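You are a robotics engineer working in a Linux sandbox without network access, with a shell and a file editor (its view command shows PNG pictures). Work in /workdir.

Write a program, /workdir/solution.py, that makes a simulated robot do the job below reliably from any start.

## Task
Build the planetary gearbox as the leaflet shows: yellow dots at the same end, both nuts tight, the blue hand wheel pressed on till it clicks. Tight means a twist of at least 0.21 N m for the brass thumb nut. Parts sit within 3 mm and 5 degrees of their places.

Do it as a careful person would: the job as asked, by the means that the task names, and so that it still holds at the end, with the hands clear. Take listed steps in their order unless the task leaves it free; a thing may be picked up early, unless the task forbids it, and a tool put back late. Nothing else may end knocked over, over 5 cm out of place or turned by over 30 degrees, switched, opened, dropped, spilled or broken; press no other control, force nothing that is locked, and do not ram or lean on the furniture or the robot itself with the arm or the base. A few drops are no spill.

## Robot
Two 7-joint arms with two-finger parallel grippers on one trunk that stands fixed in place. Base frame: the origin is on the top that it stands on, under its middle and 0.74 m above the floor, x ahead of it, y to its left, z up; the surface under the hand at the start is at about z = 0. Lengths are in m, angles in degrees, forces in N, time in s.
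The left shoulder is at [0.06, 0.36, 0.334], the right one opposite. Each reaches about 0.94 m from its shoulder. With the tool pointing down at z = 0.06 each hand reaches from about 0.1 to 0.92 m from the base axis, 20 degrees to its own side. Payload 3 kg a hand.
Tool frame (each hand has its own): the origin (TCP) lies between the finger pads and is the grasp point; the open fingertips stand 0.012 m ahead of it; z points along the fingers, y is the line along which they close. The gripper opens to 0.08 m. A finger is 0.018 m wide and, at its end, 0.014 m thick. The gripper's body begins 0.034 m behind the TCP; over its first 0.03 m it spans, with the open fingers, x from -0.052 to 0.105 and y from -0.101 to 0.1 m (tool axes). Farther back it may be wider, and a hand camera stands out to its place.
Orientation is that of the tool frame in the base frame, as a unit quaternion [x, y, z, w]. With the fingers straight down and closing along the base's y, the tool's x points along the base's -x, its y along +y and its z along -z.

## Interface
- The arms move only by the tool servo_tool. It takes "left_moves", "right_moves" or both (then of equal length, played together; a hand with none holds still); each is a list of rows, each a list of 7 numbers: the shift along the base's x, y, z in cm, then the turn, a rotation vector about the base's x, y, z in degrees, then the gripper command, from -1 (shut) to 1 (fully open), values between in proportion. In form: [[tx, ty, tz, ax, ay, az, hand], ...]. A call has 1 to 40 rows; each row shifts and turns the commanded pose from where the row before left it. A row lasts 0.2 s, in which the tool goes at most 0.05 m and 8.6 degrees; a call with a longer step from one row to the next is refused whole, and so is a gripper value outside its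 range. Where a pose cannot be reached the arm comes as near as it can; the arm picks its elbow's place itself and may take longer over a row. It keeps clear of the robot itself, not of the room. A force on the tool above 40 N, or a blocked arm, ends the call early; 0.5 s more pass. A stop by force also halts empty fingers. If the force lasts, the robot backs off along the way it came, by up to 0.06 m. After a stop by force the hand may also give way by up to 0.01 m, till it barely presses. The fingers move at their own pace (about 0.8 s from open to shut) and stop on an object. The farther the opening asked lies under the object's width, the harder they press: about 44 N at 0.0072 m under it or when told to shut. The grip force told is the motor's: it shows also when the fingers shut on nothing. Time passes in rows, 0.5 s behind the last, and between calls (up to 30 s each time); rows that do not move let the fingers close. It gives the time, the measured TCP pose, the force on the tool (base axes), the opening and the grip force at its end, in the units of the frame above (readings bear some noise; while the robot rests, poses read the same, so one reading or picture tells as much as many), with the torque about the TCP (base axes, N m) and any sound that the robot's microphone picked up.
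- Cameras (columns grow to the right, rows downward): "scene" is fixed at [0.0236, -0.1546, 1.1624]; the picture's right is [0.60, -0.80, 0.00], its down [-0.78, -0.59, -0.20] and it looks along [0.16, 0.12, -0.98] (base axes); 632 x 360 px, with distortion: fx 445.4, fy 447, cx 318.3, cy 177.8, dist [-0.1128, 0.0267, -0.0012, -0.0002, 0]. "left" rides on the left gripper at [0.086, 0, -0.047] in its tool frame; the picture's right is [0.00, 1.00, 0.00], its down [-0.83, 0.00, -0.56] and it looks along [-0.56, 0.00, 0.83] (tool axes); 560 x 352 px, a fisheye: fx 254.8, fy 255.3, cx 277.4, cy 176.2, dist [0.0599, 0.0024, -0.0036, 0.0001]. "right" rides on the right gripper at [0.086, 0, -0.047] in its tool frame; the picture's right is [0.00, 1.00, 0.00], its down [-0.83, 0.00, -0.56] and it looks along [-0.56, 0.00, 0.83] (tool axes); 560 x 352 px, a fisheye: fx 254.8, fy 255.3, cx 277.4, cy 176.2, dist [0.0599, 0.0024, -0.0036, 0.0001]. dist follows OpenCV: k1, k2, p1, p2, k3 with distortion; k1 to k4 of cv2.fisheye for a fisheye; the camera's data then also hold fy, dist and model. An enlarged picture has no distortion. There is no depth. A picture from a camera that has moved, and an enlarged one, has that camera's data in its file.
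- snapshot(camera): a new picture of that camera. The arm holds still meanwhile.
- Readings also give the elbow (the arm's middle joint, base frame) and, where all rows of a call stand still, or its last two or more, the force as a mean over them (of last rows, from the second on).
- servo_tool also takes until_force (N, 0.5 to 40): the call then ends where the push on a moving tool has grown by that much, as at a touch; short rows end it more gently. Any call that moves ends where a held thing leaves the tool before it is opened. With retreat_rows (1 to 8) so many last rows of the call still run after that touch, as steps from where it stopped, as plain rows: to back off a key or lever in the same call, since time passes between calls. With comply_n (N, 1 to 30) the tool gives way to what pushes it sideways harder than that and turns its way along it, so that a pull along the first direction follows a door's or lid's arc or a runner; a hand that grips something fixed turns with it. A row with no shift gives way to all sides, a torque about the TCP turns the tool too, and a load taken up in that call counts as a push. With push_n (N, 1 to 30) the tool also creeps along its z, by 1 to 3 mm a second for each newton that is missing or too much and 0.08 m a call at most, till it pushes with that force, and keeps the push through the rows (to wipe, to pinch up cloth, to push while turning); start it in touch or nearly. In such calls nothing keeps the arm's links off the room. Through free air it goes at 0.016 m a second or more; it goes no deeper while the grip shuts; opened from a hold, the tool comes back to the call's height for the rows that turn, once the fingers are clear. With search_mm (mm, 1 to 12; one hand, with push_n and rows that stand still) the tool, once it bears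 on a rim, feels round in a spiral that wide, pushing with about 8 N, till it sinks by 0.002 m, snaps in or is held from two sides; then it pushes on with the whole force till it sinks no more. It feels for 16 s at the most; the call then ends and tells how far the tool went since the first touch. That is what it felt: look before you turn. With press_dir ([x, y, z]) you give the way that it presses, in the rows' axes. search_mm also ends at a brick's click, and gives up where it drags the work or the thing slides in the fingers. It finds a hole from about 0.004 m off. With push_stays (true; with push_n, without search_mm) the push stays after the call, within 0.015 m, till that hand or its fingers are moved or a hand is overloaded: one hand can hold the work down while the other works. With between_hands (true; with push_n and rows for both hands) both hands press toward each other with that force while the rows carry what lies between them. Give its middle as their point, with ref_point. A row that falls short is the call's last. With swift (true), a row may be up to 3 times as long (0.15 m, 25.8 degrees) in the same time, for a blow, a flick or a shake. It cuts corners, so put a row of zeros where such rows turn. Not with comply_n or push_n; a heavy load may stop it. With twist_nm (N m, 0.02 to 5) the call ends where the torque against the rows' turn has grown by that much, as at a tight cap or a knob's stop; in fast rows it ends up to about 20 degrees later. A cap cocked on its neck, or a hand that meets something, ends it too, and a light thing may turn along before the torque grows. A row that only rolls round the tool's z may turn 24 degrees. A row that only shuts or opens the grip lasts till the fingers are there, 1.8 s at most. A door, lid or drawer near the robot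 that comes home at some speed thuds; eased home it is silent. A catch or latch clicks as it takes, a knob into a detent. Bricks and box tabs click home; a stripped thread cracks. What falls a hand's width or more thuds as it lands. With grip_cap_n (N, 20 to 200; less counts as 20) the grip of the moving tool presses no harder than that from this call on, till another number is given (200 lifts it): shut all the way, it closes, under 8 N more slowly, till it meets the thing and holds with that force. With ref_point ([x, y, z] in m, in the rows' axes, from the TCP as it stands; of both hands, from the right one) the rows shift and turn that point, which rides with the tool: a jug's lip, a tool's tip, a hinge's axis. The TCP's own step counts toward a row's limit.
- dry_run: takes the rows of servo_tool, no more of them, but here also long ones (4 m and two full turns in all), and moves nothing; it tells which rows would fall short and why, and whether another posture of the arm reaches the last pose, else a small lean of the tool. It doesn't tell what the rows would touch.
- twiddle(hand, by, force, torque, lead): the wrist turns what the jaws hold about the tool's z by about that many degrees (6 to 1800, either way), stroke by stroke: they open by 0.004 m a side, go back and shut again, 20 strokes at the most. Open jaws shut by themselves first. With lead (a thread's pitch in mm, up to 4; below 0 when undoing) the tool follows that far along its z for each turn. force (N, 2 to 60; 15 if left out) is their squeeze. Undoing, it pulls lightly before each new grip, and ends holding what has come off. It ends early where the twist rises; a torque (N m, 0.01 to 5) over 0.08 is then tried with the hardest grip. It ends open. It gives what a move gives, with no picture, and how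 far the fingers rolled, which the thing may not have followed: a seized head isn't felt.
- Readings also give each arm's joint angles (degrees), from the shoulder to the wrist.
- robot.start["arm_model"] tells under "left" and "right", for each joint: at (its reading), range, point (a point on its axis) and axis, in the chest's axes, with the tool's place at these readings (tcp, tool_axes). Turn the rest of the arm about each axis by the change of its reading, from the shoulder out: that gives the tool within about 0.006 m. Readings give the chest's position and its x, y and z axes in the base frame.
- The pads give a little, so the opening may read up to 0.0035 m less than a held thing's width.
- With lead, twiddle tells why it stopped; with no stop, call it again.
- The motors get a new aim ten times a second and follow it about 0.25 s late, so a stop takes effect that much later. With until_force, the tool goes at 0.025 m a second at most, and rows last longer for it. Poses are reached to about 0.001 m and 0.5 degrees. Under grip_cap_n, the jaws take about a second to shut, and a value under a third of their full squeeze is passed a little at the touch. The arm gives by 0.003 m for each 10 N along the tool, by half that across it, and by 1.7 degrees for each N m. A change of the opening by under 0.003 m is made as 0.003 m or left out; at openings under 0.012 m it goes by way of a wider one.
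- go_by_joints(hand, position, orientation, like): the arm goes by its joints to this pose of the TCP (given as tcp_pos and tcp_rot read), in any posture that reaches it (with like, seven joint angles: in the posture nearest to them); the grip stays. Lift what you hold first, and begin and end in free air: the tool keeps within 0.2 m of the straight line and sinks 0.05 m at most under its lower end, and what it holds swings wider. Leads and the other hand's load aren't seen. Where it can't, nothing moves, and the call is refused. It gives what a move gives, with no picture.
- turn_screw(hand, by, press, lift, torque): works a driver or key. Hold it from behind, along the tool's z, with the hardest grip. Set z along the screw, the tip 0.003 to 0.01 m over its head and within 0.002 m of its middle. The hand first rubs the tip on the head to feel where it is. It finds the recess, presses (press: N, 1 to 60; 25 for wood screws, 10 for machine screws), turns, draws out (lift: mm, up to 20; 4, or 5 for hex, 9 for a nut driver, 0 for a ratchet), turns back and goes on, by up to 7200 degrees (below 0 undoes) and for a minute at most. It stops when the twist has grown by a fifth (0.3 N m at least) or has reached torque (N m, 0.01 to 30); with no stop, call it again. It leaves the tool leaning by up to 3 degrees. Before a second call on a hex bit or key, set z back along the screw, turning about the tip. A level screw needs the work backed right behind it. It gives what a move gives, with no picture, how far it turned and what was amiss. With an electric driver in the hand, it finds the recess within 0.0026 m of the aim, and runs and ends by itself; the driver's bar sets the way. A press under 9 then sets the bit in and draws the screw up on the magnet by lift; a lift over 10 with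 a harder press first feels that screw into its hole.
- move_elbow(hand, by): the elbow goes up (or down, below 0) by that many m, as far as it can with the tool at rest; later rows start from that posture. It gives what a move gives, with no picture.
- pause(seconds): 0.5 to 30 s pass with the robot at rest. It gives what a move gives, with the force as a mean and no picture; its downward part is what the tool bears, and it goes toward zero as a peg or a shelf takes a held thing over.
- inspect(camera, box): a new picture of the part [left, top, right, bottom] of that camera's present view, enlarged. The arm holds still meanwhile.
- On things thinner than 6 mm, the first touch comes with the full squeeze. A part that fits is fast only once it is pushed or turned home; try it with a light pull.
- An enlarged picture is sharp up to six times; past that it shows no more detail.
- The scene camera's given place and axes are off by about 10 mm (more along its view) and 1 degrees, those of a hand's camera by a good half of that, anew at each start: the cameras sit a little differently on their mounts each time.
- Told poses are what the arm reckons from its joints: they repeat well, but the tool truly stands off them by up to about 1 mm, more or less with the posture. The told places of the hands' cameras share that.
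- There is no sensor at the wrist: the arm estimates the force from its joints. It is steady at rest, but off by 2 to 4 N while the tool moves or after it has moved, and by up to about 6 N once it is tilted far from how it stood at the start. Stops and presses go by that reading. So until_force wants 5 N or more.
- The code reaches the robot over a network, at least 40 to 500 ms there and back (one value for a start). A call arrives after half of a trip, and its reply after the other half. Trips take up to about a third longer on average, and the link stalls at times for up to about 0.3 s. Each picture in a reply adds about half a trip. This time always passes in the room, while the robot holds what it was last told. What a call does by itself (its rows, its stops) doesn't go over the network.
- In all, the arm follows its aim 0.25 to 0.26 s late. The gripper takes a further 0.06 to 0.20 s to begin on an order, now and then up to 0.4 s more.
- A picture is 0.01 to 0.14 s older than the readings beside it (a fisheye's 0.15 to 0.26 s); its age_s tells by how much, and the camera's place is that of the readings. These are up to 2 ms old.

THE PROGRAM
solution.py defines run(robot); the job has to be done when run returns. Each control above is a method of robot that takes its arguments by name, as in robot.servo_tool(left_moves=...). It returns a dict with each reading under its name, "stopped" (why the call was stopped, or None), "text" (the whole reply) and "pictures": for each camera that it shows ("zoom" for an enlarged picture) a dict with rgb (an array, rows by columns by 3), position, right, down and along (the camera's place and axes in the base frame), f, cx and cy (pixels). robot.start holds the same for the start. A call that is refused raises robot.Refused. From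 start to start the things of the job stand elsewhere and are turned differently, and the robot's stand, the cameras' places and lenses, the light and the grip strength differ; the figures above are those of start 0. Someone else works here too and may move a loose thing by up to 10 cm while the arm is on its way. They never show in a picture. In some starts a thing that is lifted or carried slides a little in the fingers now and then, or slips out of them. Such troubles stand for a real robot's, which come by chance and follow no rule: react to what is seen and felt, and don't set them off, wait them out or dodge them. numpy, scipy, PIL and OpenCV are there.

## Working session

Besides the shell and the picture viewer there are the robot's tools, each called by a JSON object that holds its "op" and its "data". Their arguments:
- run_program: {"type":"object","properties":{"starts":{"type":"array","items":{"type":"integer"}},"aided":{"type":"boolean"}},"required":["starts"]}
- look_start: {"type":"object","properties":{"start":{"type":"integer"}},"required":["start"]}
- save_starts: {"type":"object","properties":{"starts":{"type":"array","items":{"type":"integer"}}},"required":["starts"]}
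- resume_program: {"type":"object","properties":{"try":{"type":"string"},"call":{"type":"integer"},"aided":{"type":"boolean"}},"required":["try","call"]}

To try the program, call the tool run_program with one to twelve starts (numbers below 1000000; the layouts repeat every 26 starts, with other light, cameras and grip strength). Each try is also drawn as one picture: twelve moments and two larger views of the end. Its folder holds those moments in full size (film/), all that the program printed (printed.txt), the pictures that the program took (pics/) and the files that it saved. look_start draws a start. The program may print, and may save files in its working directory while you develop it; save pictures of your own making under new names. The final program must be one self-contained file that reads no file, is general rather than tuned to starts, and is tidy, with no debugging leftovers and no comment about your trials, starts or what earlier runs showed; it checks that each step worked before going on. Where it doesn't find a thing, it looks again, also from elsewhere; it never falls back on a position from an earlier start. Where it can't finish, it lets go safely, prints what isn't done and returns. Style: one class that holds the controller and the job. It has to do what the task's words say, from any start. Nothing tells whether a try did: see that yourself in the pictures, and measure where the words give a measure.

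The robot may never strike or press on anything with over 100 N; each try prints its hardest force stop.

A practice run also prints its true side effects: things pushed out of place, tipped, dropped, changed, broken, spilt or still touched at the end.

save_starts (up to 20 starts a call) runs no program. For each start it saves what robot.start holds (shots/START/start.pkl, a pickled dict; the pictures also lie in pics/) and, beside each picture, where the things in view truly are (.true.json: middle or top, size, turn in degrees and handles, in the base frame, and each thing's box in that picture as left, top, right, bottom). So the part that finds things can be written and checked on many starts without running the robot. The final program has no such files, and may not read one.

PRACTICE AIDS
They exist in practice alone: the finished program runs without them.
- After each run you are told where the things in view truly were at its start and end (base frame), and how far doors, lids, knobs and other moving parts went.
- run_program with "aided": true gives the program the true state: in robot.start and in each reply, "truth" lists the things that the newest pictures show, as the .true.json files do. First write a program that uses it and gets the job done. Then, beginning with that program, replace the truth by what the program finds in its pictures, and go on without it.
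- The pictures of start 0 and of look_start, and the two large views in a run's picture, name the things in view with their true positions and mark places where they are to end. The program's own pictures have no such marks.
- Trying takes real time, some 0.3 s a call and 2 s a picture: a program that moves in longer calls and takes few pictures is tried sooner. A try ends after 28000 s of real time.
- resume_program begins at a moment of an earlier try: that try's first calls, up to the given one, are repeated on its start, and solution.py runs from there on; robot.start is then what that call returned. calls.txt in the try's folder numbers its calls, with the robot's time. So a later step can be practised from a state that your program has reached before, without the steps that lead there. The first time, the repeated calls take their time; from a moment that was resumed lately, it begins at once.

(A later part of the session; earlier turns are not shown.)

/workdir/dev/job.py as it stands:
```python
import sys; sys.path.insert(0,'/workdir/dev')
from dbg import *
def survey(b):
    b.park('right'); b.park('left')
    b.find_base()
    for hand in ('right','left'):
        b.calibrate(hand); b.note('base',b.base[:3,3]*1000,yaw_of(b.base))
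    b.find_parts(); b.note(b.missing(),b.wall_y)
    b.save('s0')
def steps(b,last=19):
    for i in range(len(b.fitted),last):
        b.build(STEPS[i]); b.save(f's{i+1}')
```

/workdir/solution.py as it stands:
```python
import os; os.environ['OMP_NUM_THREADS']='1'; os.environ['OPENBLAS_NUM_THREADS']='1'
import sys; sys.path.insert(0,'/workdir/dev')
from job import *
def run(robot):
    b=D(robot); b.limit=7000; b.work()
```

```bash
cd /workdir; sed -n 1,140p src/b_motion.py; sed -n 595,625p runs/057_start96/calls.txt
```

```text
Stuck = RuntimeError


class GearboxBuilder:
    """The controller of both arms, and the job."""

    def __init__(self, robot):
        self.robot = robot
        self.now = robot.start
        self.random = np.random.default_rng(0)
        self.arms = {hand: self.arm_of(hand) for hand in HANDS}
        self.loose = []      # parts seen on the table
        self.fitted = []     # (kind, pose on the base) of what is built
        self.base = None
        self.seen, self.bare = np.zeros((2, *MAP_SHAPE), bool)
        self.clutter = None  # distances to whatever is neither table nor a part
        self.views = []      # the wide views of the table
        self.last_seen = []  # where a part went missing
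        self.dropped = False  # whether anything has slipped out of the fingers
        self.refused = []    # (hand, posture) that did not work for the present step
        self.foot_room = FOOT_ROOM[0]
        self.first_yaw = 0.0  # of the grips that are tried
        self.known_seats = {}
        self.regrips = 0     # how often the present step's part was gripped anew after it slid
        self.wall_x, self.wall_y = 0.70, -0.52

    def note(self, *words):
        pass

    # ------------------------------------------------------------ kinematics

    def arm_of(self, hand):
        """Link lengths, camera and state of one arm."""
        model = self.now['arm_model'][hand]
        points = np.array(model['point'] + [model['tcp']]) + self.now['chest position']
        axes, signs, links = np.eye(3), [], []
        for i, name in enumerate(JOINT_AXES):
            signs.append(np.sign(axes[:, 'xyz'.index(name)] @ model['axis'][i]))
            axes = axes @ turn(name, signs[i] * model['at'][i])
            links.append(axes.T @ (points[i + 1] - points[i]))
        lens = self.now['pictures'][hand]
        offset = (lens['position'] - self.now[hand + '_tcp_pos']) @ self.camera_axes(lens) @ CAMERA_TURN.T
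        return SimpleNamespace(
            shoulder=points[0], signs=np.array(signs), links=np.array(links), limits=np.array(model['range']),
            tool=axes.T @ np.array(model['tool_axes']).T, lens=lens, told_mount=frame(offset, CAMERA_TURN),
            mount=frame(offset, CAMERA_TURN), aim=self.tool(hand), opening=0.08, load=None, pivot=np.zeros(3))

    def tool(self, hand):
        return frame(self.now[hand + '_tcp_pos'], Rotation.from_quat(self.now[hand + '_tcp_rot']).as_matrix())

    def joints(self, hand):
        return np.array(self.now[hand + '_joint angles'])

    def link_poses(self, hand, joints):
        """Poses of the seven links and the tool, for rows of joint angles."""
        arm = self.arms[hand]
        angles = np.atleast_2d(joints) * arm.signs
        axes, point, poses = np.eye(3), arm.shoulder, []
        for i, name in enumerate(JOINT_AXES):
            axes = axes @ turn(name, angles[:, i])
            poses.append(frame(point, axes))
            point = point + axes @ arm.links[i]
        return np.stack(poses + [frame(point, axes @ arm.tool)], 1)

    def solutions(self, hand, pose):
        """All postures that reach a tool pose, for a fine sweep of the last joint."""
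        arm = self.arms[hand]
        upper, fore = arm.links[1] + arm.links[2], arm.links[3] + arm.links[4]
        roll = np.arange(*arm.limits[6], 2.0) * arm.signs[6]
        flange = pose[:3, :3] @ arm.tool.T
        wrist = flange @ turn('z', -roll)
        span = pose[:3, 3] - flange @ arm.links[6] - wrist @ arm.links[5] - arm.shoulder
        a, b = length(upper), length(fore)
        with np.errstate(invalid='ignore', divide='ignore'):
            elbow = np.degrees(np.arccos((length(span) ** 2 - a * a - b * b) / (2 * a * b))
                               + np.arctan2(upper[0], upper[2]) - np.arctan2(fore[0], fore[2]))
            bend = turn('y', elbow)
            own, span, pin = unit(upper + bend @ fore), unit(span), wrist[:, :, 1]
            along, slant = (bend[:, :, 2] * own).sum(1), (pin * span).sum(1)
            across = pin - slant[:, None] * span
            swing = np.arccos(-along * slant / (np.sqrt(1 - along ** 2) * length(across)))[:, None]
            own_side, across, found = unit(bend[:, :, 2] - along[:, None] * own), unit(across), []
            for way in (1, -1):
                side = np.cos(swing) * across + way * np.sin(swing) * np.cross(span, across)
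                top = (np.stack([span, side, np.cross(span, side)], 2)
                       @ np.stack([own, own_side, np.cross(own, own_side)], 1))
                rest = transposed(top @ bend) @ wrist
                for flip in (1, -1):
                    found.append(np.c_[np.degrees(np.c_[
                        np.arctan2(flip * top[:, 1, 2], flip * top[:, 0, 2]), flip * np.arccos(top[:, 2, 2]),
                        np.arctan2(flip * top[:, 2, 1], -flip * top[:, 2, 0]), np.radians(elbow),
                        np.arctan2(-rest[:, 0, 1], rest[:, 1, 1]), np.arctan2(-rest[:, 2, 0], rest[:, 2, 2])]), roll])
            middle = arm.limits.mean(1)
            joints = (np.concatenate(found) * arm.signs - middle + 180) % 360 - 180 + middle
            return joints[self.limit_room(hand, joints) > 1.5]

    def limit_room(self, hand, joints):
        limits = self.arms[hand].limits
        return np.minimum(joints - limits[:, 0], limits[:, 1] - joints).min(-1)

    def rates(self, hand, joints):
        """How the tool shifts and turns (0.3 m to the radian) with each joint, for rows of joint angles."""
        poses = self.link_poses(hand, joints)
        axes = np.stack([poses[:, i, :3, 'xyz'.index(name)] for i, name in enumerate(JOINT_AXES)], 1)
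        return np.concatenate([np.cross(axes, poses[:, 7:, :3, 3] - poses[:, :7, :3, 3]), 0.3 * axes], 2)

    def agility(self, hand, joints):
        """How far postures are from one in which the tool cannot move some way."""
        rates = self.rates(hand, joints)
        return np.sqrt(np.abs(np.linalg.eigvalsh(transposed(rates) @ rates)[:, 0]))

    def follow(self, hand, joints, pose):
        """The posture near another that reaches a pose close by; the last joint takes what it can."""
        ease = np.array([1, 1, 1, 1, 1, 1, 10]) * self.arms[hand].signs
        for _ in range(3):
            tool = self.link_poses(hand, joints)[0, 7]
            miss = np.r_[(pose - tool)[:3, 3], 0.3 * tool[:3, :3] @ difference(tool, pose)[3:]]
            joints = joints + np.abs(ease) * np.degrees(np.linalg.pinv(self.rates(hand, joints)[0].T * ease) @ miss)
        return joints

    def usable(self, hand, joints):
        """Which postures are sound and unlike those that were refused."""
        joints = np.atleast_2d(joints)
        good = (joints[:, 5] < 140) & (joints[:, 3] > 32) & (self.agility(hand, joints) > 0.05)
        for side, bad in self.refused:
            good &= (side != hand) | (length(joints - bad) > 25)
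        return good

    # ------------------------------------------------------------ clearance

    @staticmethod
    def other(hand):
        return HANDS[1 - HANDS.index(hand)]

    @staticmethod
    def hand_points(opening):
        finger = FINGER_POINTS + [0, opening / 2, 0]
        return np.concatenate([BODY_POINTS, finger, finger * [1, -1, 1]])

595 1089.9 s servo_tool
596 1091.2 s servo_tool
597 1093.6 s servo_tool
598 1096.6 s servo_tool
599 1101.3 s servo_tool
600 1104.7 s servo_tool
601 1109.4 s servo_tool
602 1113.2 s servo_tool
603 1118.5 s servo_tool
604 1121.4 s servo_tool
605 1126.0 s servo_tool
606 1129.0 s servo_tool
607 1134.0 s servo_tool
608 1138.1 s servo_tool
609 1142.9 s servo_tool
610 1144.4 s servo_tool
611 1147.9 s servo_tool
612 1151.2 s servo_tool
613 1152.6 s servo_tool
614 1155.0 s servo_tool
615 1158.4 s servo_tool
616 1159.7 s servo_tool
617 1162.1 s servo_tool
618 1163.1 s servo_tool
619 1165.2 s servo_tool
620 1168.6 s servo_tool
621 1170.0 s servo_tool
622 1172.8 s servo_tool
623 1176.1 s servo_tool
624 1177.5 s servo_tool
625 1179.8 s servo_tool
```

```bash
cd /workdir; cat > dev/exp_nut.py <<'EOF'
import os; os.environ['OMP_NUM_THREADS']='1'
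import numpy as np, json
from scipy.spatial.transform import Rotation as R
def run(robot):
    H='left'; log=open('log.txt','w')
    def P(*w): print(*w,file=log,flush=True)
    def yaw(r): 
        m=R.from_quat(r[H+'_tcp_rot']).as_matrix(); return np.degrees(np.arctan2(-m[1,0],-m[0,0]))
    def nut():
        r=robot.inspect(camera=H,box=[247,270,307,330])
        T=r.get('truth') or []; T=T['things'] if isinstance(T,dict) else T
        return [(t['name'],{k:v for k,v in t.items() if k in('yaw','turn','centre')}) for t in T if 'nut' in t['name'] or 'base' in t['name']]
    def show(tag,r): P(tag,'t',r['time_s'],'yaw %.2f'%yaw(r),'z %.1f'%(r[H+'_tcp_pos'][2]*1000),'F',r[H+'_force'],'T',r[H+'_wrist_torque'],'w',r[H+'_width'],r[H+'_grasp_force'],r['stopped'])
    def sv(rows,**k): return robot.servo_tool(**{H+'_moves':rows},**k)
    show('start',robot.start)
    r=robot.inspect(camera=H,box=[247,270,307,330]); P(json.dumps(r.get('truth'))[:3000])
    for i in range(3): r=robot.pause(seconds=1); show('pause',r)
    P(r['text'])
    for i in range(11):
        r=sv([[0,0,0,0,0,-4,-1]]*6); show('slow',r)
        r=robot.pause(seconds=1); show('  pause',r); P('  ',nut())
    for i in range(3): r=robot.pause(seconds=1); show('pause',r)
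    op=.0345/.04-1
    r=sv([[0,0,0,0,0,0,op]]*3); show('open',r)
    for i in range(3): r=robot.pause(seconds=1); show('pause',r)
    P('  ',nut())
    for pace in (23,8,23):
        r=sv([[0,0,0,0,0,pace,op]]*4+[[0,0,0,0,0,0,op]]+[[0,0,0,0,0,0,-1]]*2); show('regrip',r)
        r=sv([[0,0,0,0,0,-pace,-1]]*4); show(f'pace {pace}',r)
        for i in range(2): r=robot.pause(seconds=1); show('  pause',r)
        P('  ',nut())
        r=sv([[0,0,0,0,0,0,op]]*3); show('open',r)
        for i in range(2): r=robot.pause(seconds=1); show('  pause',r)
        P('  ',nut())
EOF
cp dev/exp_nut.py solution.py
```

```text
(no output)
```

{"op": "resume_program", "data": {"try": "057_start96", "call": 609, "aided": true}}

```text
start 96: the program ran to its end; ended at 1233 s after 72 calls; force stops 0; side effects: none; picture: runs/058_start96/film.png
truly, at the start (base frame, m): gearbox base middle [0.244, -0.345, 0.049], turned 80.0 degrees; sun gear middle [0.1, -0.222, 0.01], turned -97.0 degrees; planet gear middle [0.227, -0.182, 0.01], turned -171.0 degrees; planet gear middle [0.175, -0.094, 0.01], turned -131.0 degrees; planet gear middle [0.177, 0.043, 0.01], turned -65.0 degrees; planet gear middle [0.317, -0.067, 0.01], turned -180.0 degrees; planet gear middle [0.234, -0.031, 0.01], turned -112.0 degrees; planet gear middle [0.253, 0.129, 0.01], turned -119.0 degrees; lower ring gear middle [0.422, -0.002, 0.032], turned 123.0 degrees; upper ring gear middle [0.478, -0.709, 0.027], turned -56.0 degrees; pin bridge middle [0.42, -0.24, 0.013], turned -7.0 degrees; bearing bridge middle [0.438, -0.381, 0.004], turned -76.0 degrees; spacer sleeve middle [0.293, -0.132, 0.013], turned -163.0 degrees; spacer sleeve middle [0.402, -0.596, 0.013], turned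 -120.0 degrees; spacer sleeve middle [0.352, -0.405, 0.013], turned -170.0 degrees; spacer sleeve middle [0.446, -0.535, 0.013], turned -55.0 degrees
truly, at the end (base frame, m): gearbox base middle [0.244, -0.343, 0.049], turned 79.0 degrees; planet gear middle [0.219, -0.352, 0.024], turned 172.0 degrees; lower ring gear middle [0.245, -0.343, 0.046], turned 1.0 degrees; upper ring gear middle [0.244, -0.343, 0.073], turned -78.0 degrees; pin bridge middle [0.244, -0.34, 0.052], turned 79.0 degrees; bearing bridge middle [0.245, -0.34, 0.076], turned 79.0 degrees; spacer sleeve middle [0.232, -0.405, 0.027], turned 108.0 degrees; spacer sleeve middle [0.257, -0.274, 0.059], turned 35.0 degrees; brass thumb nut middle [0.257, -0.275, 0.087], turned 1.0 degrees; brass thumb nut middle [0.32, -0.696, 0.008], turned -122.0 degrees; hand wheel middle [0.294, -0.204, 0.01], turned 168.0 degrees; gearbox leaflet middle [0.624, -0.29, 0.133], turned -90.0 degrees
```

```bash
cd /workdir; cut -c1-700 runs/058_start96/log.txt
```

```text
start t 1142.9 yaw -3.67 z 99.9 F [-1.0, 3.3, 0.7] T [-0.16, -0.11, -0.02] w 0.027 22.4 None
[{"name": "gearbox base", "centre": [0.244, -0.344, 0.049], "size": [0.18, 0.11, 0.098], "yaw": 80.0, "tilt": 0, "foot_top_z": [0.0, 0.099]}, {"name": "sun gear", "centre": [0.244, -0.344, 0.024], "size": [0.027, 0.027, 0.019], "yaw": 143.0, "tilt": 0, "foot_top_z": [0.014, 0.033]}, {"name": "planet gear", "centre": [0.248, -0.318, 0.024], "size": [0.033, 0.033, 0.019], "yaw": 124.0, "tilt": 0, "foot_top_z": [0.014, 0.033]}, {"name": "planet gear", "centre": [0.248, -0.318, 0.057], "size": [0.033, 0.033, 0.019], "yaw": -25.0, "tilt": 0, "foot_top_z": [0.047, 0.066]}, {"name": "planet gear", "centre": [0.218, -0.354, 0.057], "size": [0.033, 0.033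, 0.019], "yaw": -26.0, "tilt": 0, "foot_top_z"
pause t 1144.6 yaw -3.67 z 99.9 F [-1.1, 3.3, 0.5] T [-0.09, -0.13, -0.04] w 0.027 23.1 None
pause t 1146.2 yaw -3.67 z 99.9 F [-1.2, 3.2, 0.1] T [-0.17, -0.12, -0.06] w 0.027 23.1 None
pause t 1147.7 yaw -3.67 z 99.9 F [-1.3, 4.1, 1.1] T [-0.12, -0.13, -0.06] w 0.027 23.5 None
time_s: 1147.7
left_tcp_pos: [0.2563, -0.2753, 0.0999]
left_tcp_rot: [0.032, 0.999, 0.002, -0.002]
left_force: [-1.3, 4.1, 1.1]
left_mean force: [-1.22, 3.69, 0.56]
left_wrist_torque: [-0.12, -0.13, -0.06]
left_width: 0.027
left_grasp_force: 23.5
left_joint angles: [58.6, 38.7, 15.8, 99.8, -14.1, 43.7, 77.7]
left_elbow: [0.176, 0.1269, 0.5311]
right_tcp_pos: [0.4116, -0.3601, 0.7906]
right_tcp_rot: [-0.244, 0.907, -0.088, 0.332]
right_force: [0.6, -1.3, 0.2]
right_mean force: [0.9, -1.24, -0.06]
right_wrist_torque: [-0.09, -0.11, 0.06]
right_width: 0.0339
right_grasp_force: 0.1
right_joint angles: [0.8, -40.2, -0.4, 100.2, -0.3, 79.8, -29.8]
right_elbow: [-0.081, -0.362, 0.6291]
chest position: [-0.0, 0.0, 0.334]
chest axes: [[1.0, 0.0, 0.0], [0.0, 1.0, 0.0], [0.0, 0.0, 1.0]]
slow t 1150.2 yaw -27.41 z 99.9 F [-0.4, 1.0, 3.7] T [-0.09, -0.07, 0.03] w 0.027 22.7 None
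  pause t 1151.8 yaw -27.41 z 99.9 F [-0.3, 0.7, 3.5] T [-0.11, -0.07, 0.03] w 0.027 22.9 None
   [('gearbox base', {'centre': [0.244, -0.344, 0.049], 'yaw': 80.0})]
slow t 1153.7 yaw -51.34 z 99.4 F [-0.8, 1.0, 3.0] T [0.1, 0.02, 0.22] w 0.0267 22.7 None
  pause t 1155.2 yaw -51.59 z 99.4 F [-0.4, -1.1, 1.5] T [0.24, -0.11, 0.08] w 0.0267 22.9 None
   [('gearbox base', {'centre': [0.244, -0.344, 0.049], 'yaw': 80.0})]
slow t 1157.1 yaw -75.21 z 99.0 F [-0.6, 0.7, 4.9] T [-0.19, -0.11, 0.3] w 0.027 22.9 None
  pause t 1158.7 yaw -75.46 z 99.0 F [-0.7, 1.0, 4.9] T [-0.17, -0.16, 0.11] w 0.027 23.2 None
   [('gearbox base', {'centre': [0.244, -0.344, 0.049], 'yaw': 80.0})]
slow t 1160.6 yaw -99.24 z 98.4 F [-0.6, 0.2, 1.5] T [-0.07, -0.13, 0.29] w 0.0267 22.7 None
  pause t 1162.1 yaw -99.49 z 98.4 F [-0.7, 1.2, 1.4] T [-0.08, -0.23, 0.05] w 0.0267 22.5 None
   [('gearbox base', {'centre': [0.244, -0.344, 0.049], 'yaw': 80.0})]
slow t 1164.0 yaw -123.69 z 98.8 F [-3.4, 0.8, 1.6] T [0.03, -0.16, 0.17] w 0.0267 23.2 None
  pause t 1165.6 yaw -123.95 z 98.8 F [-4.3, 2.1, 2.7] T [0.01, -0.11, 0.01] w 0.0267 23.0 None
   [('gearbox base', {'centre': [0.244, -0.344, 0.049], 'yaw': 80.0})]
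slow t 1167.5 yaw -147.37 z 98.6 F [-1.6, 1.5, -0.4] T [-0.03, -0.16, 0.07] w 0.0273 22.5 None
  pause t 1169.0 yaw -147.48 z 98.6 F [-1.8, -0.6, -0.5] T [0.02, -0.08, -0.08] w 0.0273 23.3 None
   [('gearbox base', {'centre': [0.244, -0.344, 0.049], 'yaw': 80.0})]
slow t 1170.9 yaw -171.28 z 98.5 F [-0.8, -0.8, 1.1] T [-0.01, -0.01, 0.27] w 0.0273 23.1 None
  pause t 1172.5 yaw -171.51 z 98.5 F [-0.9, -1.9, 1.0] T [-0.08, -0.05, 0.16] w 0.0273 22.8 None
   [('gearbox base', {'centre': [0.244, -0.344, 0.049], 'yaw': 80.0})]
slow t 1174.4 yaw 164.94 z 98.6 F [-0.9, -1.6, -0.1] T [-0.02, -0.09, 0.28] w 0.027 23.9 None
  pause t 1175.9 yaw 164.60 z 98.6 F [-0.5, -0.7, -0.1] T [0.04, -0.11, 0.22] w 0.027 23.0 None
   [('gearbox base', {'centre': [0.244, -0.344, 0.049], 'yaw': 80.0})]
slow t 1177.8 yaw 140.59 z 98.7 F [-0.4, 0.0, 1.0] T [-0.12, -0.05, 0.29] w 0.0267 23.2 None
  pause t 1179.4 yaw 140.38 z 98.7 F [0.0, -0.3, 1.1] T [-0.04, -0.05, 0.17] w 0.0267 22.8 None
   [('gearbox base', {'centre': [0.244, -0.344, 0.049], 'yaw': 80.0})]
slow t 1181.3 yaw 116.50 z 98.6 F [0.6, 1.1, 0.8] T [-0.12, 0.03, 0.11] w 0.027 23.4 None
  pause t 1182.8 yaw 116.40 z 98.6 F [0.8, 1.1, 1.0] T [-0.26, 0.18, -0.03] w 0.027 23.5 None
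   [('gearbox base', {'centre': [0.244, -0.344, 0.049], 'yaw': 80.0})]
slow t 1184.7 yaw 92.43 z 98.7 F [-0.2, 0.2, 0.8] T [-0.26, 0.03, 0.2] w 0.0273 23.1 None
  pause t 1186.3 yaw 92.27 z 98.7 F [-0.3, 1.1, 0.7] T [-0.27, -0.13, 0.07] w 0.0273 22.9 None
   [('gearbox base', {'centre': [0.244, -0.344, 0.049], 'yaw': 80.0})]
pause t 1187.9 yaw 92.27 z 98.7 F [0.0, 0.7, 1.1] T [-0.22, 0.02, 0.07] w 0.0273 22.9 None
pause t 1189.5 yaw 92.27 z 98.7 F [0.1, 0.3, 0.7] T [-0.32, 0.1, 0.03] w 0.0273 22.6 None
pause t 1191.1 yaw 92.27 z 98.7 F [0.2, 1.5, 1.3] T [-0.24, -0.02, 0.07] w 0.0273 23.0 None
open t 1192.5 yaw 92.27 z 98.7 F [0.1, 1.0, 0.7] T [-0.26, -0.02, 0.05] w 0.0342 0.1 None
pause t 1194.0 yaw 92.27 z 98.7 F [0.2, 1.0, 0.6] T [-0.26, -0.02, 0.05] w 0.0342 0.1 None
pause t 1195.6 yaw 92.27 z 98.7 F [0.1, 1.0, 0.6] T [-0.26, -0.02, 0.05] w 0.0342 0.1 None
pause t 1197.1 yaw 92.27 z 98.7 F [0.1, 1.1, 0.6] T [-0.26, -0.03, 0.05] w 0.0342 0.0 None
   [('gearbox base', {'centre': [0.244, -0.344, 0.049], 'yaw': 80.0})]
regrip t 1199.8 yaw -175.64 z 98.7 F [-0.1, 3.7, 2.5] T [0.06, -0.08, 0.14] w 0.0273 22.4 None
pace 23 t 1201.2 yaw 92.27 z 98.7 F [0.8, -0.1, 2.1] T [-0.01, -0.11, 0.25] w 0.0273 22.8 None
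  pause t 1202.7 yaw 92.27 z 98.7 F [0.3, -1.3, 2.8] T [0.0, -0.28, 0.1] w 0.0273 22.7 None
  pause t 1204.3 yaw 92.27 z 98.7 F [0.5, -1.2, 2.9] T [0.03, -0.18, 0.12] w 0.0273 23.2 None
   [('gearbox base', {'centre': [0.244, -0.344, 0.049], 'yaw': 80.0})]
open t 1205.8 yaw 92.27 z 98.6 F [-0.5, 0.0, 0.4] T [0.1, -0.16, 0.11] w 0.0342 0.1 None
  pause t 1207.3 yaw 92.27 z 98.7 F [-0.5, 0.1, 0.5] T [0.1, -0.15, 0.11] w 0.0342 0.0 None
  pause t 1208.9 yaw 92.27 z 98.7 F [-0.5, 0.1, 0.5] T [0.1, -0.15, 0.12] w 0.0342 0.0 None
   [('gearbox base', {'centre': [0.244, -0.344, 0.049], 'yaw': 80.0})]
regrip t 1211.4 yaw 124.46 z 98.1 F [-0.9, 0.4, 1.3] T [-0.13, -0.26, 0.13] w 0.0273 23.3 None
pace 8 t 1212.8 yaw 92.59 z 98.4 F [-1.6, 1.9, 0.2] T [-0.21, -0.2, 0.13] w 0.0273 23.4 None
  pause t 1214.3 yaw 92.59 z 98.4 F [-0.5, 0.6, 0.0] T [-0.25, -0.1, 0.25] w 0.0273 23.1 None
  pause t 1215.9 yaw 92.59 z 98.4 F [-1.1, 1.9, -0.1] T [-0.25, -0.25, 0.06] w 0.0273 23.3 None
   [('gearbox base', {'centre': [0.244, -0.344, 0.049], 'yaw': 80.0})]
open t 1217.4 yaw 92.59 z 98.3 F [-0.8, 1.5, -0.2] T [-0.22, -0.13, 0.08] w 0.0342 0.1 None
  pause t 1218.9 yaw 92.59 z 98.3 F [-0.8, 1.5, -0.1] T [-0.23, -0.14, 0.08] w 0.0342 0.1 None
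  pause t 1220.5 yaw 92.59 z 98.3 F [-0.9, 1.5, -0.1] T [-0.21, -0.14, 0.06] w 0.0342 0.0 None
   [('gearbox base', {'centre': [0.244, -0.344, 0.049], 'yaw': 80.0})]
regrip t 1223.4 yaw -175.53 z 98.4 F [-1.6, 1.8, -0.4] T [0.26, -0.2, 0.21] w 0.0273 22.7 None
pace 23 t 1224.8 yaw 92.43 z 98.9 F [1.4, 1.2, 0.5] T [0.03, -0.12, 0.23] w 0.0273 22.2 None
  pause t 1226.3 yaw 92.43 z 98.9 F [1.1, 2.9, 1.8] T [0.08, -0.13, 0.11] w 0.0273 22.6 None
  pause t 1227.9 yaw 92.43 z 98.9 F [1.2, 2.8, 1.5] T [0.1, -0.15, 0.1] w 0.0273 23.0 None
   [('gearbox base', {'centre': [0.244, -0.343, 0.049], 'yaw': 79.0})]
open t 1229.4 yaw 92.43 z 97.7 F [-0.1, 0.3, 0.6] T [0.05, -0.01, 0.07] w 0.0342 0.0 None
  pause t 1230.9 yaw 92.43 z 97.8 F [-0.1, 0.3, 0.5] T [0.05, -0.02, 0.08] w 0.0342 0.1 None
  pause t 1232.5 yaw 92.43 z 97.7 F [-0.1, 0.3, 0.4] T [0.06, -0.02, 0.08] w 0.0342 0.1 None
   [('gearbox base', {'centre': [0.244, -0.343, 0.049], 'yaw': 79.0})]
```

```bash
cd /workdir; cat > dev/exp_nut.py <<'EOF'
import os; os.environ['OMP_NUM_THREADS']='1'
import numpy as np, json
from scipy.spatial.transform import Rotation as R
def run(robot):
    H='left'; log=open('log.txt','w')
    def P(*w): print(*w,file=log,flush=True)
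    def yaw(r): 
        m=R.from_quat(r[H+'_tcp_rot']).as_matrix(); return np.degrees(np.arctan2(-m[1,0],-m[0,0]))
    def nut():
        r=robot.snapshot(camera='scene')
        T=r.get('truth') or []; T=T['things'] if isinstance(T,dict) else T
        return [(t['name'][:6],t['yaw'],t['centre'][2]) for t in T if ('nut' in t['name'] and t['centre'][2]>.05) or 'base' in t['name']],len(T)
    def show(tag,r): P(tag,'t',r['time_s'],'yaw %.2f'%yaw(r),'z %.1f'%(r[H+'_tcp_pos'][2]*1000),'F',r[H+'_force'],'T',r[H+'_wrist_torque'],'w',r[H+'_width'],r[H+'_grasp_force'],r['stopped'])
    def sv(rows,**k): return robot.servo_tool(**{H+'_moves':rows},**k)
    show('start',robot.start); P('  ',nut())
    for i in range(11):
        r=sv([[0,0,0,0,0,-4,-1]]*6); show('slow',r); P('  ',nut())
    op=.0345/.04-1
    r=sv([[0,0,0,0,0,0,op]]*3); show('open',r)
    P('  ',nut())
    for pace,n in ((23,4),(8,8),(23,10),(2,30),(23,10)):
        back=pace*n; k=int(np.ceil(back/23))
        r=sv([[0,0,0,0,0,back/k,op]]*k+[[0,0,0,0,0,0,op]]+[[0,0,0,0,0,0,-1]]*2); show('regrip',r); P('  ',nut())
        r=sv([[0,0,0,0,0,-pace,-1]]*n); show(f'pace {pace}',r)
        P('  ',nut())
        r=sv([[0,0,0,0,0,0,op]]*3); show('open',r)
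        P('  ',nut())
    r=sv([[0,0,0,0,0,20,op]]*5)
    r=robot.twiddle(hand=H,by=120,force=60,torque=.4,lead=1.25); show('tw+',r); P(r['text'][:400]); P('  ',nut())
    r=robot.twiddle(hand=H,by=120,force=60,torque=.4,lead=1.25); show('tw+',r); P(r['text'][:400]); P('  ',nut())
EOF
cp dev/exp_nut.py solution.py
```

```text
(no output)
```

{"op": "resume_program", "data": {"try": "057_start96", "call": 609, "aided": true}}

```text
start 96: the program ran to its end; ended at 1243 s after 60 calls; force stops 0; side effects: none; picture: runs/059_start96/film.png
truly, at the start (base frame, m): gearbox base middle [0.244, -0.345, 0.049], turned 80.0 degrees; sun gear middle [0.1, -0.222, 0.01], turned -97.0 degrees; planet gear middle [0.227, -0.182, 0.01], turned -171.0 degrees; planet gear middle [0.175, -0.094, 0.01], turned -131.0 degrees; planet gear middle [0.177, 0.043, 0.01], turned -65.0 degrees; planet gear middle [0.317, -0.067, 0.01], turned -180.0 degrees; planet gear middle [0.234, -0.031, 0.01], turned -112.0 degrees; planet gear middle [0.253, 0.129, 0.01], turned -119.0 degrees; lower ring gear middle [0.422, -0.002, 0.032], turned 123.0 degrees; upper ring gear middle [0.478, -0.709, 0.027], turned -56.0 degrees; pin bridge middle [0.42, -0.24, 0.013], turned -7.0 degrees; bearing bridge middle [0.438, -0.381, 0.004], turned -76.0 degrees; spacer sleeve middle [0.293, -0.132, 0.013], turned -163.0 degrees; spacer sleeve middle [0.402, -0.596, 0.013], turned -120.0 degrees; spacer sleeve middle [0.352, -0.405, 0.013], turned -170.0 degrees; spacer sleeve middle [0.446, -0.535, 0.013], turned -55.0 degrees
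truly, at the end (base frame, m): gearbox base middle [0.245, -0.341, 0.049], turned 78.0 degrees; planet gear middle [0.25, -0.316, 0.056], turned -26.0 degrees; planet gear middle [0.219, -0.35, 0.056], turned -29.0 degrees; planet gear middle [0.264, -0.36, 0.056], turned -76.0 degrees; lower ring gear middle [0.245, -0.342, 0.046], turned -1.0 degrees; upper ring gear middle [0.245, -0.342, 0.073], turned -80.0 degrees; pin bridge middle [0.245, -0.338, 0.052], turned 78.0 degrees; bearing bridge middle [0.245, -0.338, 0.076], turned 78.0 degrees; spacer sleeve middle [0.231, -0.402, 0.06], turned -162.0 degrees; spacer sleeve middle [0.231, -0.402, 0.027], turned 106.0 degrees; spacer sleeve middle [0.259, -0.273, 0.059], turned 33.0 degrees; ball bearing middle [0.244, -0.342, 0.08], turned 91.0 degrees; brass thumb nut middle [0.259, -0.273, 0.087], turned -5.0 degrees; brass thumb nut middle [0.32, -0.696, 0.008], turned -122.0 degrees; hand wheel middle [0.294, -0.204, 0.01], turned 168.0 degrees; gearbox leaflet middle [0.624, -0.29, 0.133], turned -90.0 degrees
```

```bash
cd /workdir; cut -c1-400 runs/059_start96/log.txt
```

```text
start t 1142.9 yaw -3.67 z 99.9 F [-1.0, 3.3, 0.7] T [-0.16, -0.11, -0.02] w 0.027 22.4 None
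   ([('gearbo', 80.0, 0.049), ('brass ', 64.0, 0.087)], 16)
slow t 1144.9 yaw -27.54 z 99.8 F [-0.2, -0.2, 2.5] T [0.06, -0.08, 0.09] w 0.027 22.9 None
   ([('gearbo', 80.0, 0.049), ('brass ', 41.0, 0.087)], 16)
slow t 1147.5 yaw -51.59 z 99.8 F [-1.0, 1.4, 3.0] T [0.03, -0.14, 0.11] w 0.0267 23.1 None
   ([('gearbo', 80.0, 0.049), ('brass ', 23.0, 0.087)], 16)
slow t 1149.4 yaw -75.05 z 99.5 F [-1.2, 0.1, 3.0] T [-0.15, -0.21, 0.3] w 0.027 22.7 None
   ([('gearbo', 80.0, 0.049), ('brass ', 9.0, 0.087)], 16)
slow t 1151.3 yaw -99.08 z 98.7 F [-0.2, -1.0, 0.0] T [0.02, -0.2, 0.41] w 0.0267 22.7 None
   ([('gearbo', 80.0, 0.049), ('brass ', 8.0, 0.087)], 16)
slow t 1153.2 yaw -123.69 z 98.8 F [-0.6, 0.4, 0.3] T [0.02, -0.27, 0.29] w 0.027 22.9 None
   ([('gearbo', 80.0, 0.049), ('brass ', 6.0, 0.087)], 16)
slow t 1155.0 yaw -147.59 z 98.8 F [-1.4, 2.7, 1.4] T [0.14, -0.01, 0.05] w 0.0273 22.8 None
   ([('gearbo', 80.0, 0.049), ('brass ', 6.0, 0.087)], 16)
slow t 1156.9 yaw -171.40 z 98.8 F [-0.1, -2.1, 0.8] T [-0.22, -0.16, 0.13] w 0.0273 23.2 None
   ([('gearbo', 80.0, 0.049), ('brass ', 6.0, 0.087)], 16)
slow t 1158.8 yaw 164.83 z 98.7 F [-1.2, 0.8, 0.8] T [-0.04, -0.16, 0.24] w 0.027 22.9 None
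   ([('gearbo', 80.0, 0.049), ('brass ', 5.0, 0.087)], 16)
slow t 1160.7 yaw 140.48 z 98.7 F [-3.4, -0.8, 0.5] T [0.06, -0.11, 0.07] w 0.0267 22.8 None
   ([('gearbo', 80.0, 0.049), ('brass ', 5.0, 0.087)], 16)
slow t 1162.5 yaw 116.66 z 98.7 F [-1.2, -0.6, -0.4] T [-0.3, -0.25, 0.12] w 0.027 23.2 None
   ([('gearbo', 80.0, 0.049), ('brass ', 5.0, 0.087)], 16)
slow t 1164.4 yaw 92.59 z 98.9 F [-1.5, -0.5, 0.6] T [-0.15, -0.34, 0.11] w 0.0273 23.2 None
   ([('gearbo', 80.0, 0.049), ('brass ', 5.0, 0.087)], 16)
open t 1165.9 yaw 92.51 z 98.7 F [-1.1, 0.7, 0.5] T [-0.13, -0.34, 0.0] w 0.0342 0.0 None
   ([('gearbo', 80.0, 0.049), ('brass ', 5.0, 0.087)], 16)
regrip t 1168.6 yaw -175.76 z 98.7 F [0.2, -2.3, 1.1] T [0.06, -0.13, -0.03] w 0.0273 23.2 None
   ([('gearbo', 80.0, 0.049), ('brass ', 5.0, 0.087)], 16)
pace 23 t 1170.1 yaw 92.51 z 98.8 F [0.7, 2.4, 1.9] T [0.02, 0.09, 0.07] w 0.0273 23.2 None
   ([('gearbo', 80.0, 0.049), ('brass ', 3.0, 0.087)], 16)
open t 1171.5 yaw 92.51 z 98.8 F [0.4, 0.0, 1.0] T [0.0, 0.08, 0.0] w 0.0342 0.0 None
   ([('gearbo', 80.0, 0.049), ('brass ', 3.0, 0.087)], 16)
regrip t 1174.0 yaw 156.35 z 98.0 F [0.2, 3.7, 0.0] T [0.1, -0.15, -0.01] w 0.0273 23.3 None
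   ([('gearbo', 80.0, 0.049), ('brass ', 3.0, 0.087)], 16)
pace 8 t 1176.3 yaw 92.51 z 98.0 F [-1.0, 0.5, 0.5] T [-0.07, -0.31, 0.25] w 0.0273 22.8 None
   ([('gearbo', 80.0, 0.049), ('brass ', 3.0, 0.087)], 16)
open t 1177.8 yaw 92.51 z 97.9 F [-1.3, 0.8, 0.5] T [-0.04, -0.33, 0.08] w 0.0342 0.0 None
   ([('gearbo', 80.0, 0.049), ('brass ', 3.0, 0.087)], 16)
regrip t 1181.8 yaw -37.56 z 98.3 F [0.8, 3.3, -0.4] T [-0.05, -0.17, -0.06] w 0.0267 23.1 None
   ([('gearbo', 80.0, 0.049), ('brass ', 3.0, 0.087)], 16)
pace 23 t 1184.5 yaw 92.27 z 98.7 F [2.2, 2.9, 0.6] T [-0.19, -0.17, 0.24] w 0.0273 22.9 None
   ([('gearbo', 79.0, 0.049), ('brass ', -1.0, 0.087)], 16)
open t 1186.6 yaw 92.27 z 98.6 F [-1.3, 0.3, 0.5] T [-0.19, -0.13, 0.09] w 0.0342 0.1 None
   ([('gearbo', 79.0, 0.049), ('brass ', -1.0, 0.087)], 16)
regrip t 1188.9 yaw 152.46 z 97.8 F [-0.4, 3.5, 0.4] T [-0.04, -0.31, 0.17] w 0.0273 22.8 None
   ([('gearbo', 79.0, 0.049), ('brass ', -1.0, 0.087)], 16)
pace 2 t 1195.6 yaw 93.00 z 97.8 F [2.7, 2.2, 1.4] T [-0.1, 0.04, 0.24] w 0.027 22.8 None
   ([('gearbo', 79.0, 0.049), ('brass ', -2.0, 0.087)], 16)
open t 1197.0 yaw 92.43 z 97.7 F [0.4, 0.8, 0.2] T [-0.24, 0.09, 0.18] w 0.0342 0.1 None
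   ([('gearbo', 79.0, 0.049), ('brass ', -2.0, 0.087)], 16)
regrip t 1201.0 yaw -37.56 z 98.0 F [0.7, 3.5, 0.4] T [-0.04, -0.23, 0.05] w 0.027 23.2 None
   ([('gearbo', 79.0, 0.049), ('brass ', -2.0, 0.087)], 16)
pace 23 t 1203.7 yaw 92.27 z 98.3 F [3.4, 1.4, 0.6] T [-0.08, -0.24, 0.03] w 0.0273 22.7 None
   ([('gearbo', 78.0, 0.049), ('brass ', -4.0, 0.087)], 16)
open t 1205.4 yaw 92.27 z 98.3 F [-1.3, 0.8, 0.6] T [-0.1, -0.23, 0.02] w 0.0342 0.1 None
   ([('gearbo', 78.0, 0.049), ('brass ', -4.0, 0.087)], 16)
tw+ t 1217.2 yaw 72.27 z 98.6 F [-1.5, 0.2, 0.7] T [-0.07, -0.32, 0.22] w 0.0415 0.1 None
time_s: 1217.2
left_tcp_pos: [0.2599, -0.2697, 0.0986]
left_tcp_rot: [-0.59, 0.808, 0.001, 0.002]
left_force: [-1.5, 0.2, 0.7]
left_mean force: [-1.39, 0.05, 0.49]
left_wrist_torque: [-0.07, -0.32, 0.22]
left_width: 0.0415
left_grasp_force: 0.1
left_joint angles: [28.7, 53.2, 51.9, 98.0, -50.3, 55.3, -187.1]
left_elbow: [0.2769, 0.1669, 0.483]
right_tcp_pos: [0.4116, -0.3601, 0.7906]
right_tcp_rot
   ([('gearbo', 78.0, 0.049), ('brass ', -4.0, 0.087)], 16)
tw+ t 1242.5 yaw 72.02 z 99.0 F [-0.2, 0.1, -0.4] T [-0.11, -0.2, 0.11] w 0.0415 0.0 None
time_s: 1242.5
left_tcp_pos: [0.2594, -0.2724, 0.099]
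left_tcp_rot: [-0.588, 0.809, 0.001, 0.001]
left_force: [-0.2, 0.1, -0.4]
left_mean force: [-0.31, 0.2, -0.28]
left_wrist_torque: [-0.11, -0.2, 0.11]
left_width: 0.0415
left_grasp_force: 0.0
left_joint angles: [30.3, 52.1, 50.0, 97.7, -48.2, 54.3, -188.2]
left_elbow: [0.2722, 0.163, 0.4859]
right_tcp_pos: [0.4116, -0.3601, 0.7906]
right_tcp_rot
   ([('gearbo', 78.0, 0.049), ('brass ', -5.0, 0.087)], 16)
```

```bash
cd /workdir; cat dev/ed.py; cat src/g_rescue.py; cat src/h_job.py; grep -n "TIGHT\|THREAD\|PITCH" src/a_head.py
```

```text
def sub(path,a,b,count=1):
    s=open(path).read(); assert a in s,(path,a); open(path,'w').write(s.replace(a,b,count))
def between(path,start,end,new):
    s=open(path).read(); i=s.index(start); j=s.index(end,i); open(path,'w').write(s[:i]+new+s[j:])
A,B,C,D,E,F=['/workdir/src/'+n for n in ('a_head.py','b_motion.py','c_vision.py','d_survey.py','e_plan.py','f_handle.py')]

G,H='/workdir/src/g_rescue.py','/workdir/src/h_job.py'

    # ------------------------------------------------------------ fallen parts

    def rests(self, kind, place):
        """The poses in which a part may rest with its middle over a place."""
        poses = []
        for tilt in (0, *PARTS[kind].tilts):
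            lying = frame(rotation=turn('y', tilt)) @ frame([0, 0, -PARTS[kind].height / 2])
            lying = raised(lying, -self.columns_of(kind, lying)[:, 3].min())
            poses += list(upright(place, np.arange(0, 360, 12 if tilt % 180 else 360)) @ lying)
        return np.array(poses)

    def place_of(self, part):
        """The point under the middle of a resting part."""
        return np.r_[middle_of(part)[:2], self.columns_of(part.kind, part.pose)[:, 3].min()]

    def odd_places(self, view, kind):
        """Places on the table and on the base's plate where a view shows something new in the colour of a part."""
        seen, bare = self.table_in(view)
        table = MAP_POINTS[::6, ::6][(seen & ~bare & (self.bare | self.explained(0.018)))[::6, ::6]]
        plate = carry(self.base, lattice(np.arange(-80, 81, 16), np.arange(-48, 49, 16), [PLATE_TOP]) * MM)
        places = np.r_[table, plate[self.sample(seen.astype(np.float32), self.map_cells(plate[None]))[0] > 0.9]]
        middles = places + [0, 0, 0.015]
        free = self.in_sight(middles, self.camera(view)[:3, 3], self.columns()) & (self.column_gap(places[:, None], 0, self.columns()) > 0)
        white, colour = self.table_colour(view, bare), PARTS[kind].tints[0][1]
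        return [place for place, middle in zip(places[free], middles[free])
                if min(self.tint_misfit(view, middle + 5 * MM * heading(way), [(3, colour)], white) for way in (0, 90, 180, 270)) < 1.2]

    def spot_fallen(self, view, kind):
        """The places of a view that look most like a part, however it lies."""
        known, shape = self.columns(), 'fallen ' + kind
        fits = [self.search([view], shape, self.rests(shape, place), 0.01, 1.2 * MM, [known[known[:, 4] > 0.015]])
                for place in self.odd_places(view, kind)]
        fits = [fit for fit in fits if fit.score > 0.3 and self.column_gap(middle_of(fit)[None, None], 0, known)[0] > 0.006]
        return sorted(fits, key=lambda fit: -fit.score)

    def examine(self, kind, place):
        """How the part near a place rests, as close views from unlike sides show it; None where they show none."""
        shape, middle, known, views = 'fallen ' + kind, place + [0, 0, 0.012], self.columns(), []
        for hand in self.hands_for(place):
            if len(views) < 2:
                self.park(self.other(hand))
                self.arms[hand].opening = 0.08
                poses = self.viewpoints(hand, middle, 0.22, (0, 20, -12))
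                eyes = (poses @ self.arms[hand].mount)[:, :3, 3]
                poses = poses[self.in_sight(np.tile(middle, (len(eyes), 1)), eyes, known)]
                views += islice(self.views_from(hand, poses, middle, 0.04), 3)
        fit = views and self.search(views, shape, self.rests(shape, place), 0.009, 0.7 * MM, [known[known[:, 4] > 0.015]])
        self.note('examined', kind, place * 1000, len(views), fit and (fit.score, middle_of(fit) * 1000, tilt_of(fit.pose), yaw_of(fit.pose)))
        return fit if fit and fit.score > 0.4 else None

    def lowest_height(self, lean):
        """The least height of the TCP at which a leaning hand stays off the table."""
        heights = carry(pointing_down([0, 0, 0], 0, lean), self.hand_points(0.0))[:, 2]
        return max(5 * MM - heights[:len(BODY_POINTS)].min(), 2.5 * MM - heights.min())

    def low_grips(self, part, lean):
        """Tool poses on the axes of a fallen part that close across it or from end to end, or nearly so."""
        yaws = np.arange(0, 360, 10.0)
        yaws = yaws[(np.abs((yaws + 45) % 90 - 45) < 25) | (length(part.pose[:2, 2]) < 0.1)]
        tools = pointing_down(carry(part.pose, np.array([[0, 0, PARTS[part.kind].grip[1] * MM]])), yaw_of(part.pose) + yaws, lean)
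        tools = shifted(tools, -4 * MM * tools[:, :3, 2])
        tools[:, 2, 3] = max(tools[0, 2, 3], self.place_of(part)[2] + self.lowest_height(lean))
        return inverse(part.pose) @ tools

    def righted(self, kind, grip):
        """The tool pose that sets a gripped part down at the origin as nearly upright as can be, and the tilt left."""
        leans = np.arange(-30, 51, 5.0)
        poses = pointing_down([0, 0, 0], 0, leans) @ inverse(grip)
        tilts = tilt_of(poses)
        if 180 not in PARTS[kind].tilts:
            tilts = np.minimum(tilts, 180 - tilts)
        k = np.argmin(tilts + np.abs(leans) / 2)
        columns = self.columns_of(kind, poses[k])
        height = max(-columns[:, 3].min(), self.lowest_height(leans[k]))
        return pointing_down([*-columns[0, :2], height], 0, leans[k]), tilts[k]

    def plan_righting(self, part):
        """The best way to take up a fallen part and to set it down again, or None."""
        options = []
        for lean in (45, -30, 30, -15, 15, 0):
            grips = self.low_grips(part, lean)
            for hand in HANDS:
                for k, pick in self.table_stations(hand, part, grips).items():
                    down, tilt = self.righted(part.kind, grips[k])
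                    options.append(SimpleNamespace(cost=pick.cost + tilt / 4, part=part, hand=hand, grip=grips[k],
                                                   joints=pick.joints, detour=True, down=down))
        return min(options, key=lambda option: option.cost, default=None)

    def stand_up(self, part, step):
        """Takes a fallen part to free table and turns it toward upright, and tells whether a hand gets at it."""
        plan = self.plan_righting(part)
        if plan is None:
            return False
        self.note('RIGHTING', plan.hand, plan.cost, tilt_of(part.pose @ plan.grip), tilt_of(plan.down), self.righted(part.kind, plan.grip)[1])
        self.last_seen = [self.place_of(part)]
        self.pick(plan)
        if self.arms[plan.hand].load:
            self.arms[plan.hand].load.pose = inverse(plan.down)
            self.put_aside(plan.hand, step)
        for put in [put for put in self.loose if put.kind == part.kind]:
            self.last_seen = [self.place_of(put)]
            self.forget(put)
        return True

    def look_for(self, step):
        """Looks for the missing parts of a step's kind; tells whether one had to be stood up, and is to be found anew."""
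        kind, examined = step.kind, []
        for view in self.look_again(lambda: kind not in self.missing(), self.last_seen):
            sightings = self.spot(view, self.map_table(view), self.missing())
            if self.dropped and 'fallen ' + kind in PARTS:
                standing = [part for part in sightings if part.kind == kind and self.is_new(part)]
                for guess in standing or self.spot_fallen(view, kind)[:6]:
                    place = guess.pose[:3, 3] if standing else self.place_of(guess)
                    if all(length(place - old) > 0.02 for old in examined):
                        examined.append(place)
                        part = self.examine(kind, place)
                        if part and length(part.pose[:3, 2] - [0, 0, 1]) + abs(part.pose[2, 3]) < 0.005:
                            sightings.append(SimpleNamespace(kind=kind, pose=on_table(part.pose), score=2.0))
                            break
                        if part and self.stand_up(part, step):
                            return True
            self.take_stock(sightings)
        return False

    # ------------------------------------------------------------ the job

    def find_plan(self, parts, step):
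        """A plan for one of some parts, or None; before giving up, it looks at the table round them again."""
        self.known_seats = {}
        plan = self.plan(parts, step)
        for part in 3 * parts:
            if plan is None:
                self.look_round(part)
                self.start_afresh()
                plan = self.plan(parts, step)
        return plan

    def fetch(self, step):
        """Takes up a part for a step, looking for one first if need be."""
        if self.look_for(step):
            return
        parts = sorted((part for part in self.loose if part.kind == step.kind), key=lambda part: apart(part.pose, self.base))
        if not parts:
            raise Stuck(f'a {step.kind} was not found')
        plan = self.find_plan(parts, step)
        if plan is None:
            raise Stuck(f'no hand can get at a {step.kind}')
        self.note('PLAN', step.kind, plan.hand, plan.cost, plan.detour, plan.part.pose[:2, 3] * 1000, plan.joints.round())
        self.pick(plan)

    def put_aside(self, hand, step):
        """Sets the held part down in a handy place, or else where it came from."""
        arm = self.arms[hand]
        for attempt in range(6):
            if arm.load:
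                self.set_down(hand, self.resting_place(hand, step) or arm.load.source)
        if arm.load:
            raise Stuck(f'a {step.kind} could not be set down')

    def make_room(self):
        """Moves the parts that the gearbox would hem in to a better place, while a hand still gets at them."""
        for part in [part for part in self.loose if not hasattr(part, 'checked')]:
            step = next(step for step in STEPS[::-1] if step.kind == part.kind)
            part.checked, self.foot_room = True, FOOT_ROOM[1]
            attempts = 6 if apart(part.pose, self.base) < 0.25 and self.hemmed_in(part) else 0
            self.start_afresh()
            for attempt in range(attempts):
                plan = any(other is part for other in self.loose) and self.find_plan([part], step)
                self.note('HEMMED', part.kind, part.pose[:2, 3] * 1000, plan and plan.cost)
                if not plan:
                    break
                self.pick(plan)
                self.put_aside(plan.hand, step)

    def build(self, step):
        self.make_room()
        self.start_afresh()
        self.regrips = 0
        for attempt in range(24):
            hand = next((hand for hand in HANDS if self.arms[hand].load and self.still_holds(hand)), None)
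            if hand is None:
                self.fetch(step)
            elif self.place(hand, step):
                if step.kind == 'thumb nut':
                    self.fasten(step)
                self.fitted.append((step.kind, step.seat))
                return
        raise Stuck(f'the {step.kind} would not go on')

    def survey(self):
        """Finds the base, measures both cameras on it, and finds the parts."""
        self.look_over_table()
        self.find_base()
        for hand in HANDS[::-1]:
            self.calibrate(hand)
        self.find_parts()

    def withdraw(self):
        """Puts back what a hand still holds, and takes both hands clear."""
        for hand in HANDS:
            arm = self.arms[hand]
            self.start_afresh()
            if arm.load:
                self.rise(hand, OVER_POSTS + 0.03)
                self.set_down(hand, arm.load.source)
            if not arm.load and not arm.opening:
                self.let_go(hand, 0.08, self.tool(hand)[2, 3] + 0.05)
        for hand in HANDS:
            self.park(hand)

    def work(self):
        """Does the whole job, or tells what is left of it."""
        try:
            self.survey()
            for step in STEPS:
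                self.build(step)
            print('The gearbox is built: both nuts are tight and the hand wheel has clicked.')
        except Exception as trouble:
            self.note('TROUBLE', __import__('traceback').format_exc())
            left = ', '.join(step.kind for step in STEPS[len(self.fitted):])
            print(f'Stopped, because {trouble}. Not done: {left}.')
        self.withdraw()

275:PITCH, THREAD = 1.25 * MM, 8 * MM  # of the posts' thread: its pitch, and how far a nut runs down it
276:FREE_END = {'thumb nut': THREAD + 2.5 * MM, 'hand wheel': 10 * MM}  # heights at which these stop sliding
278:TIGHT = 0.22  # N m
```

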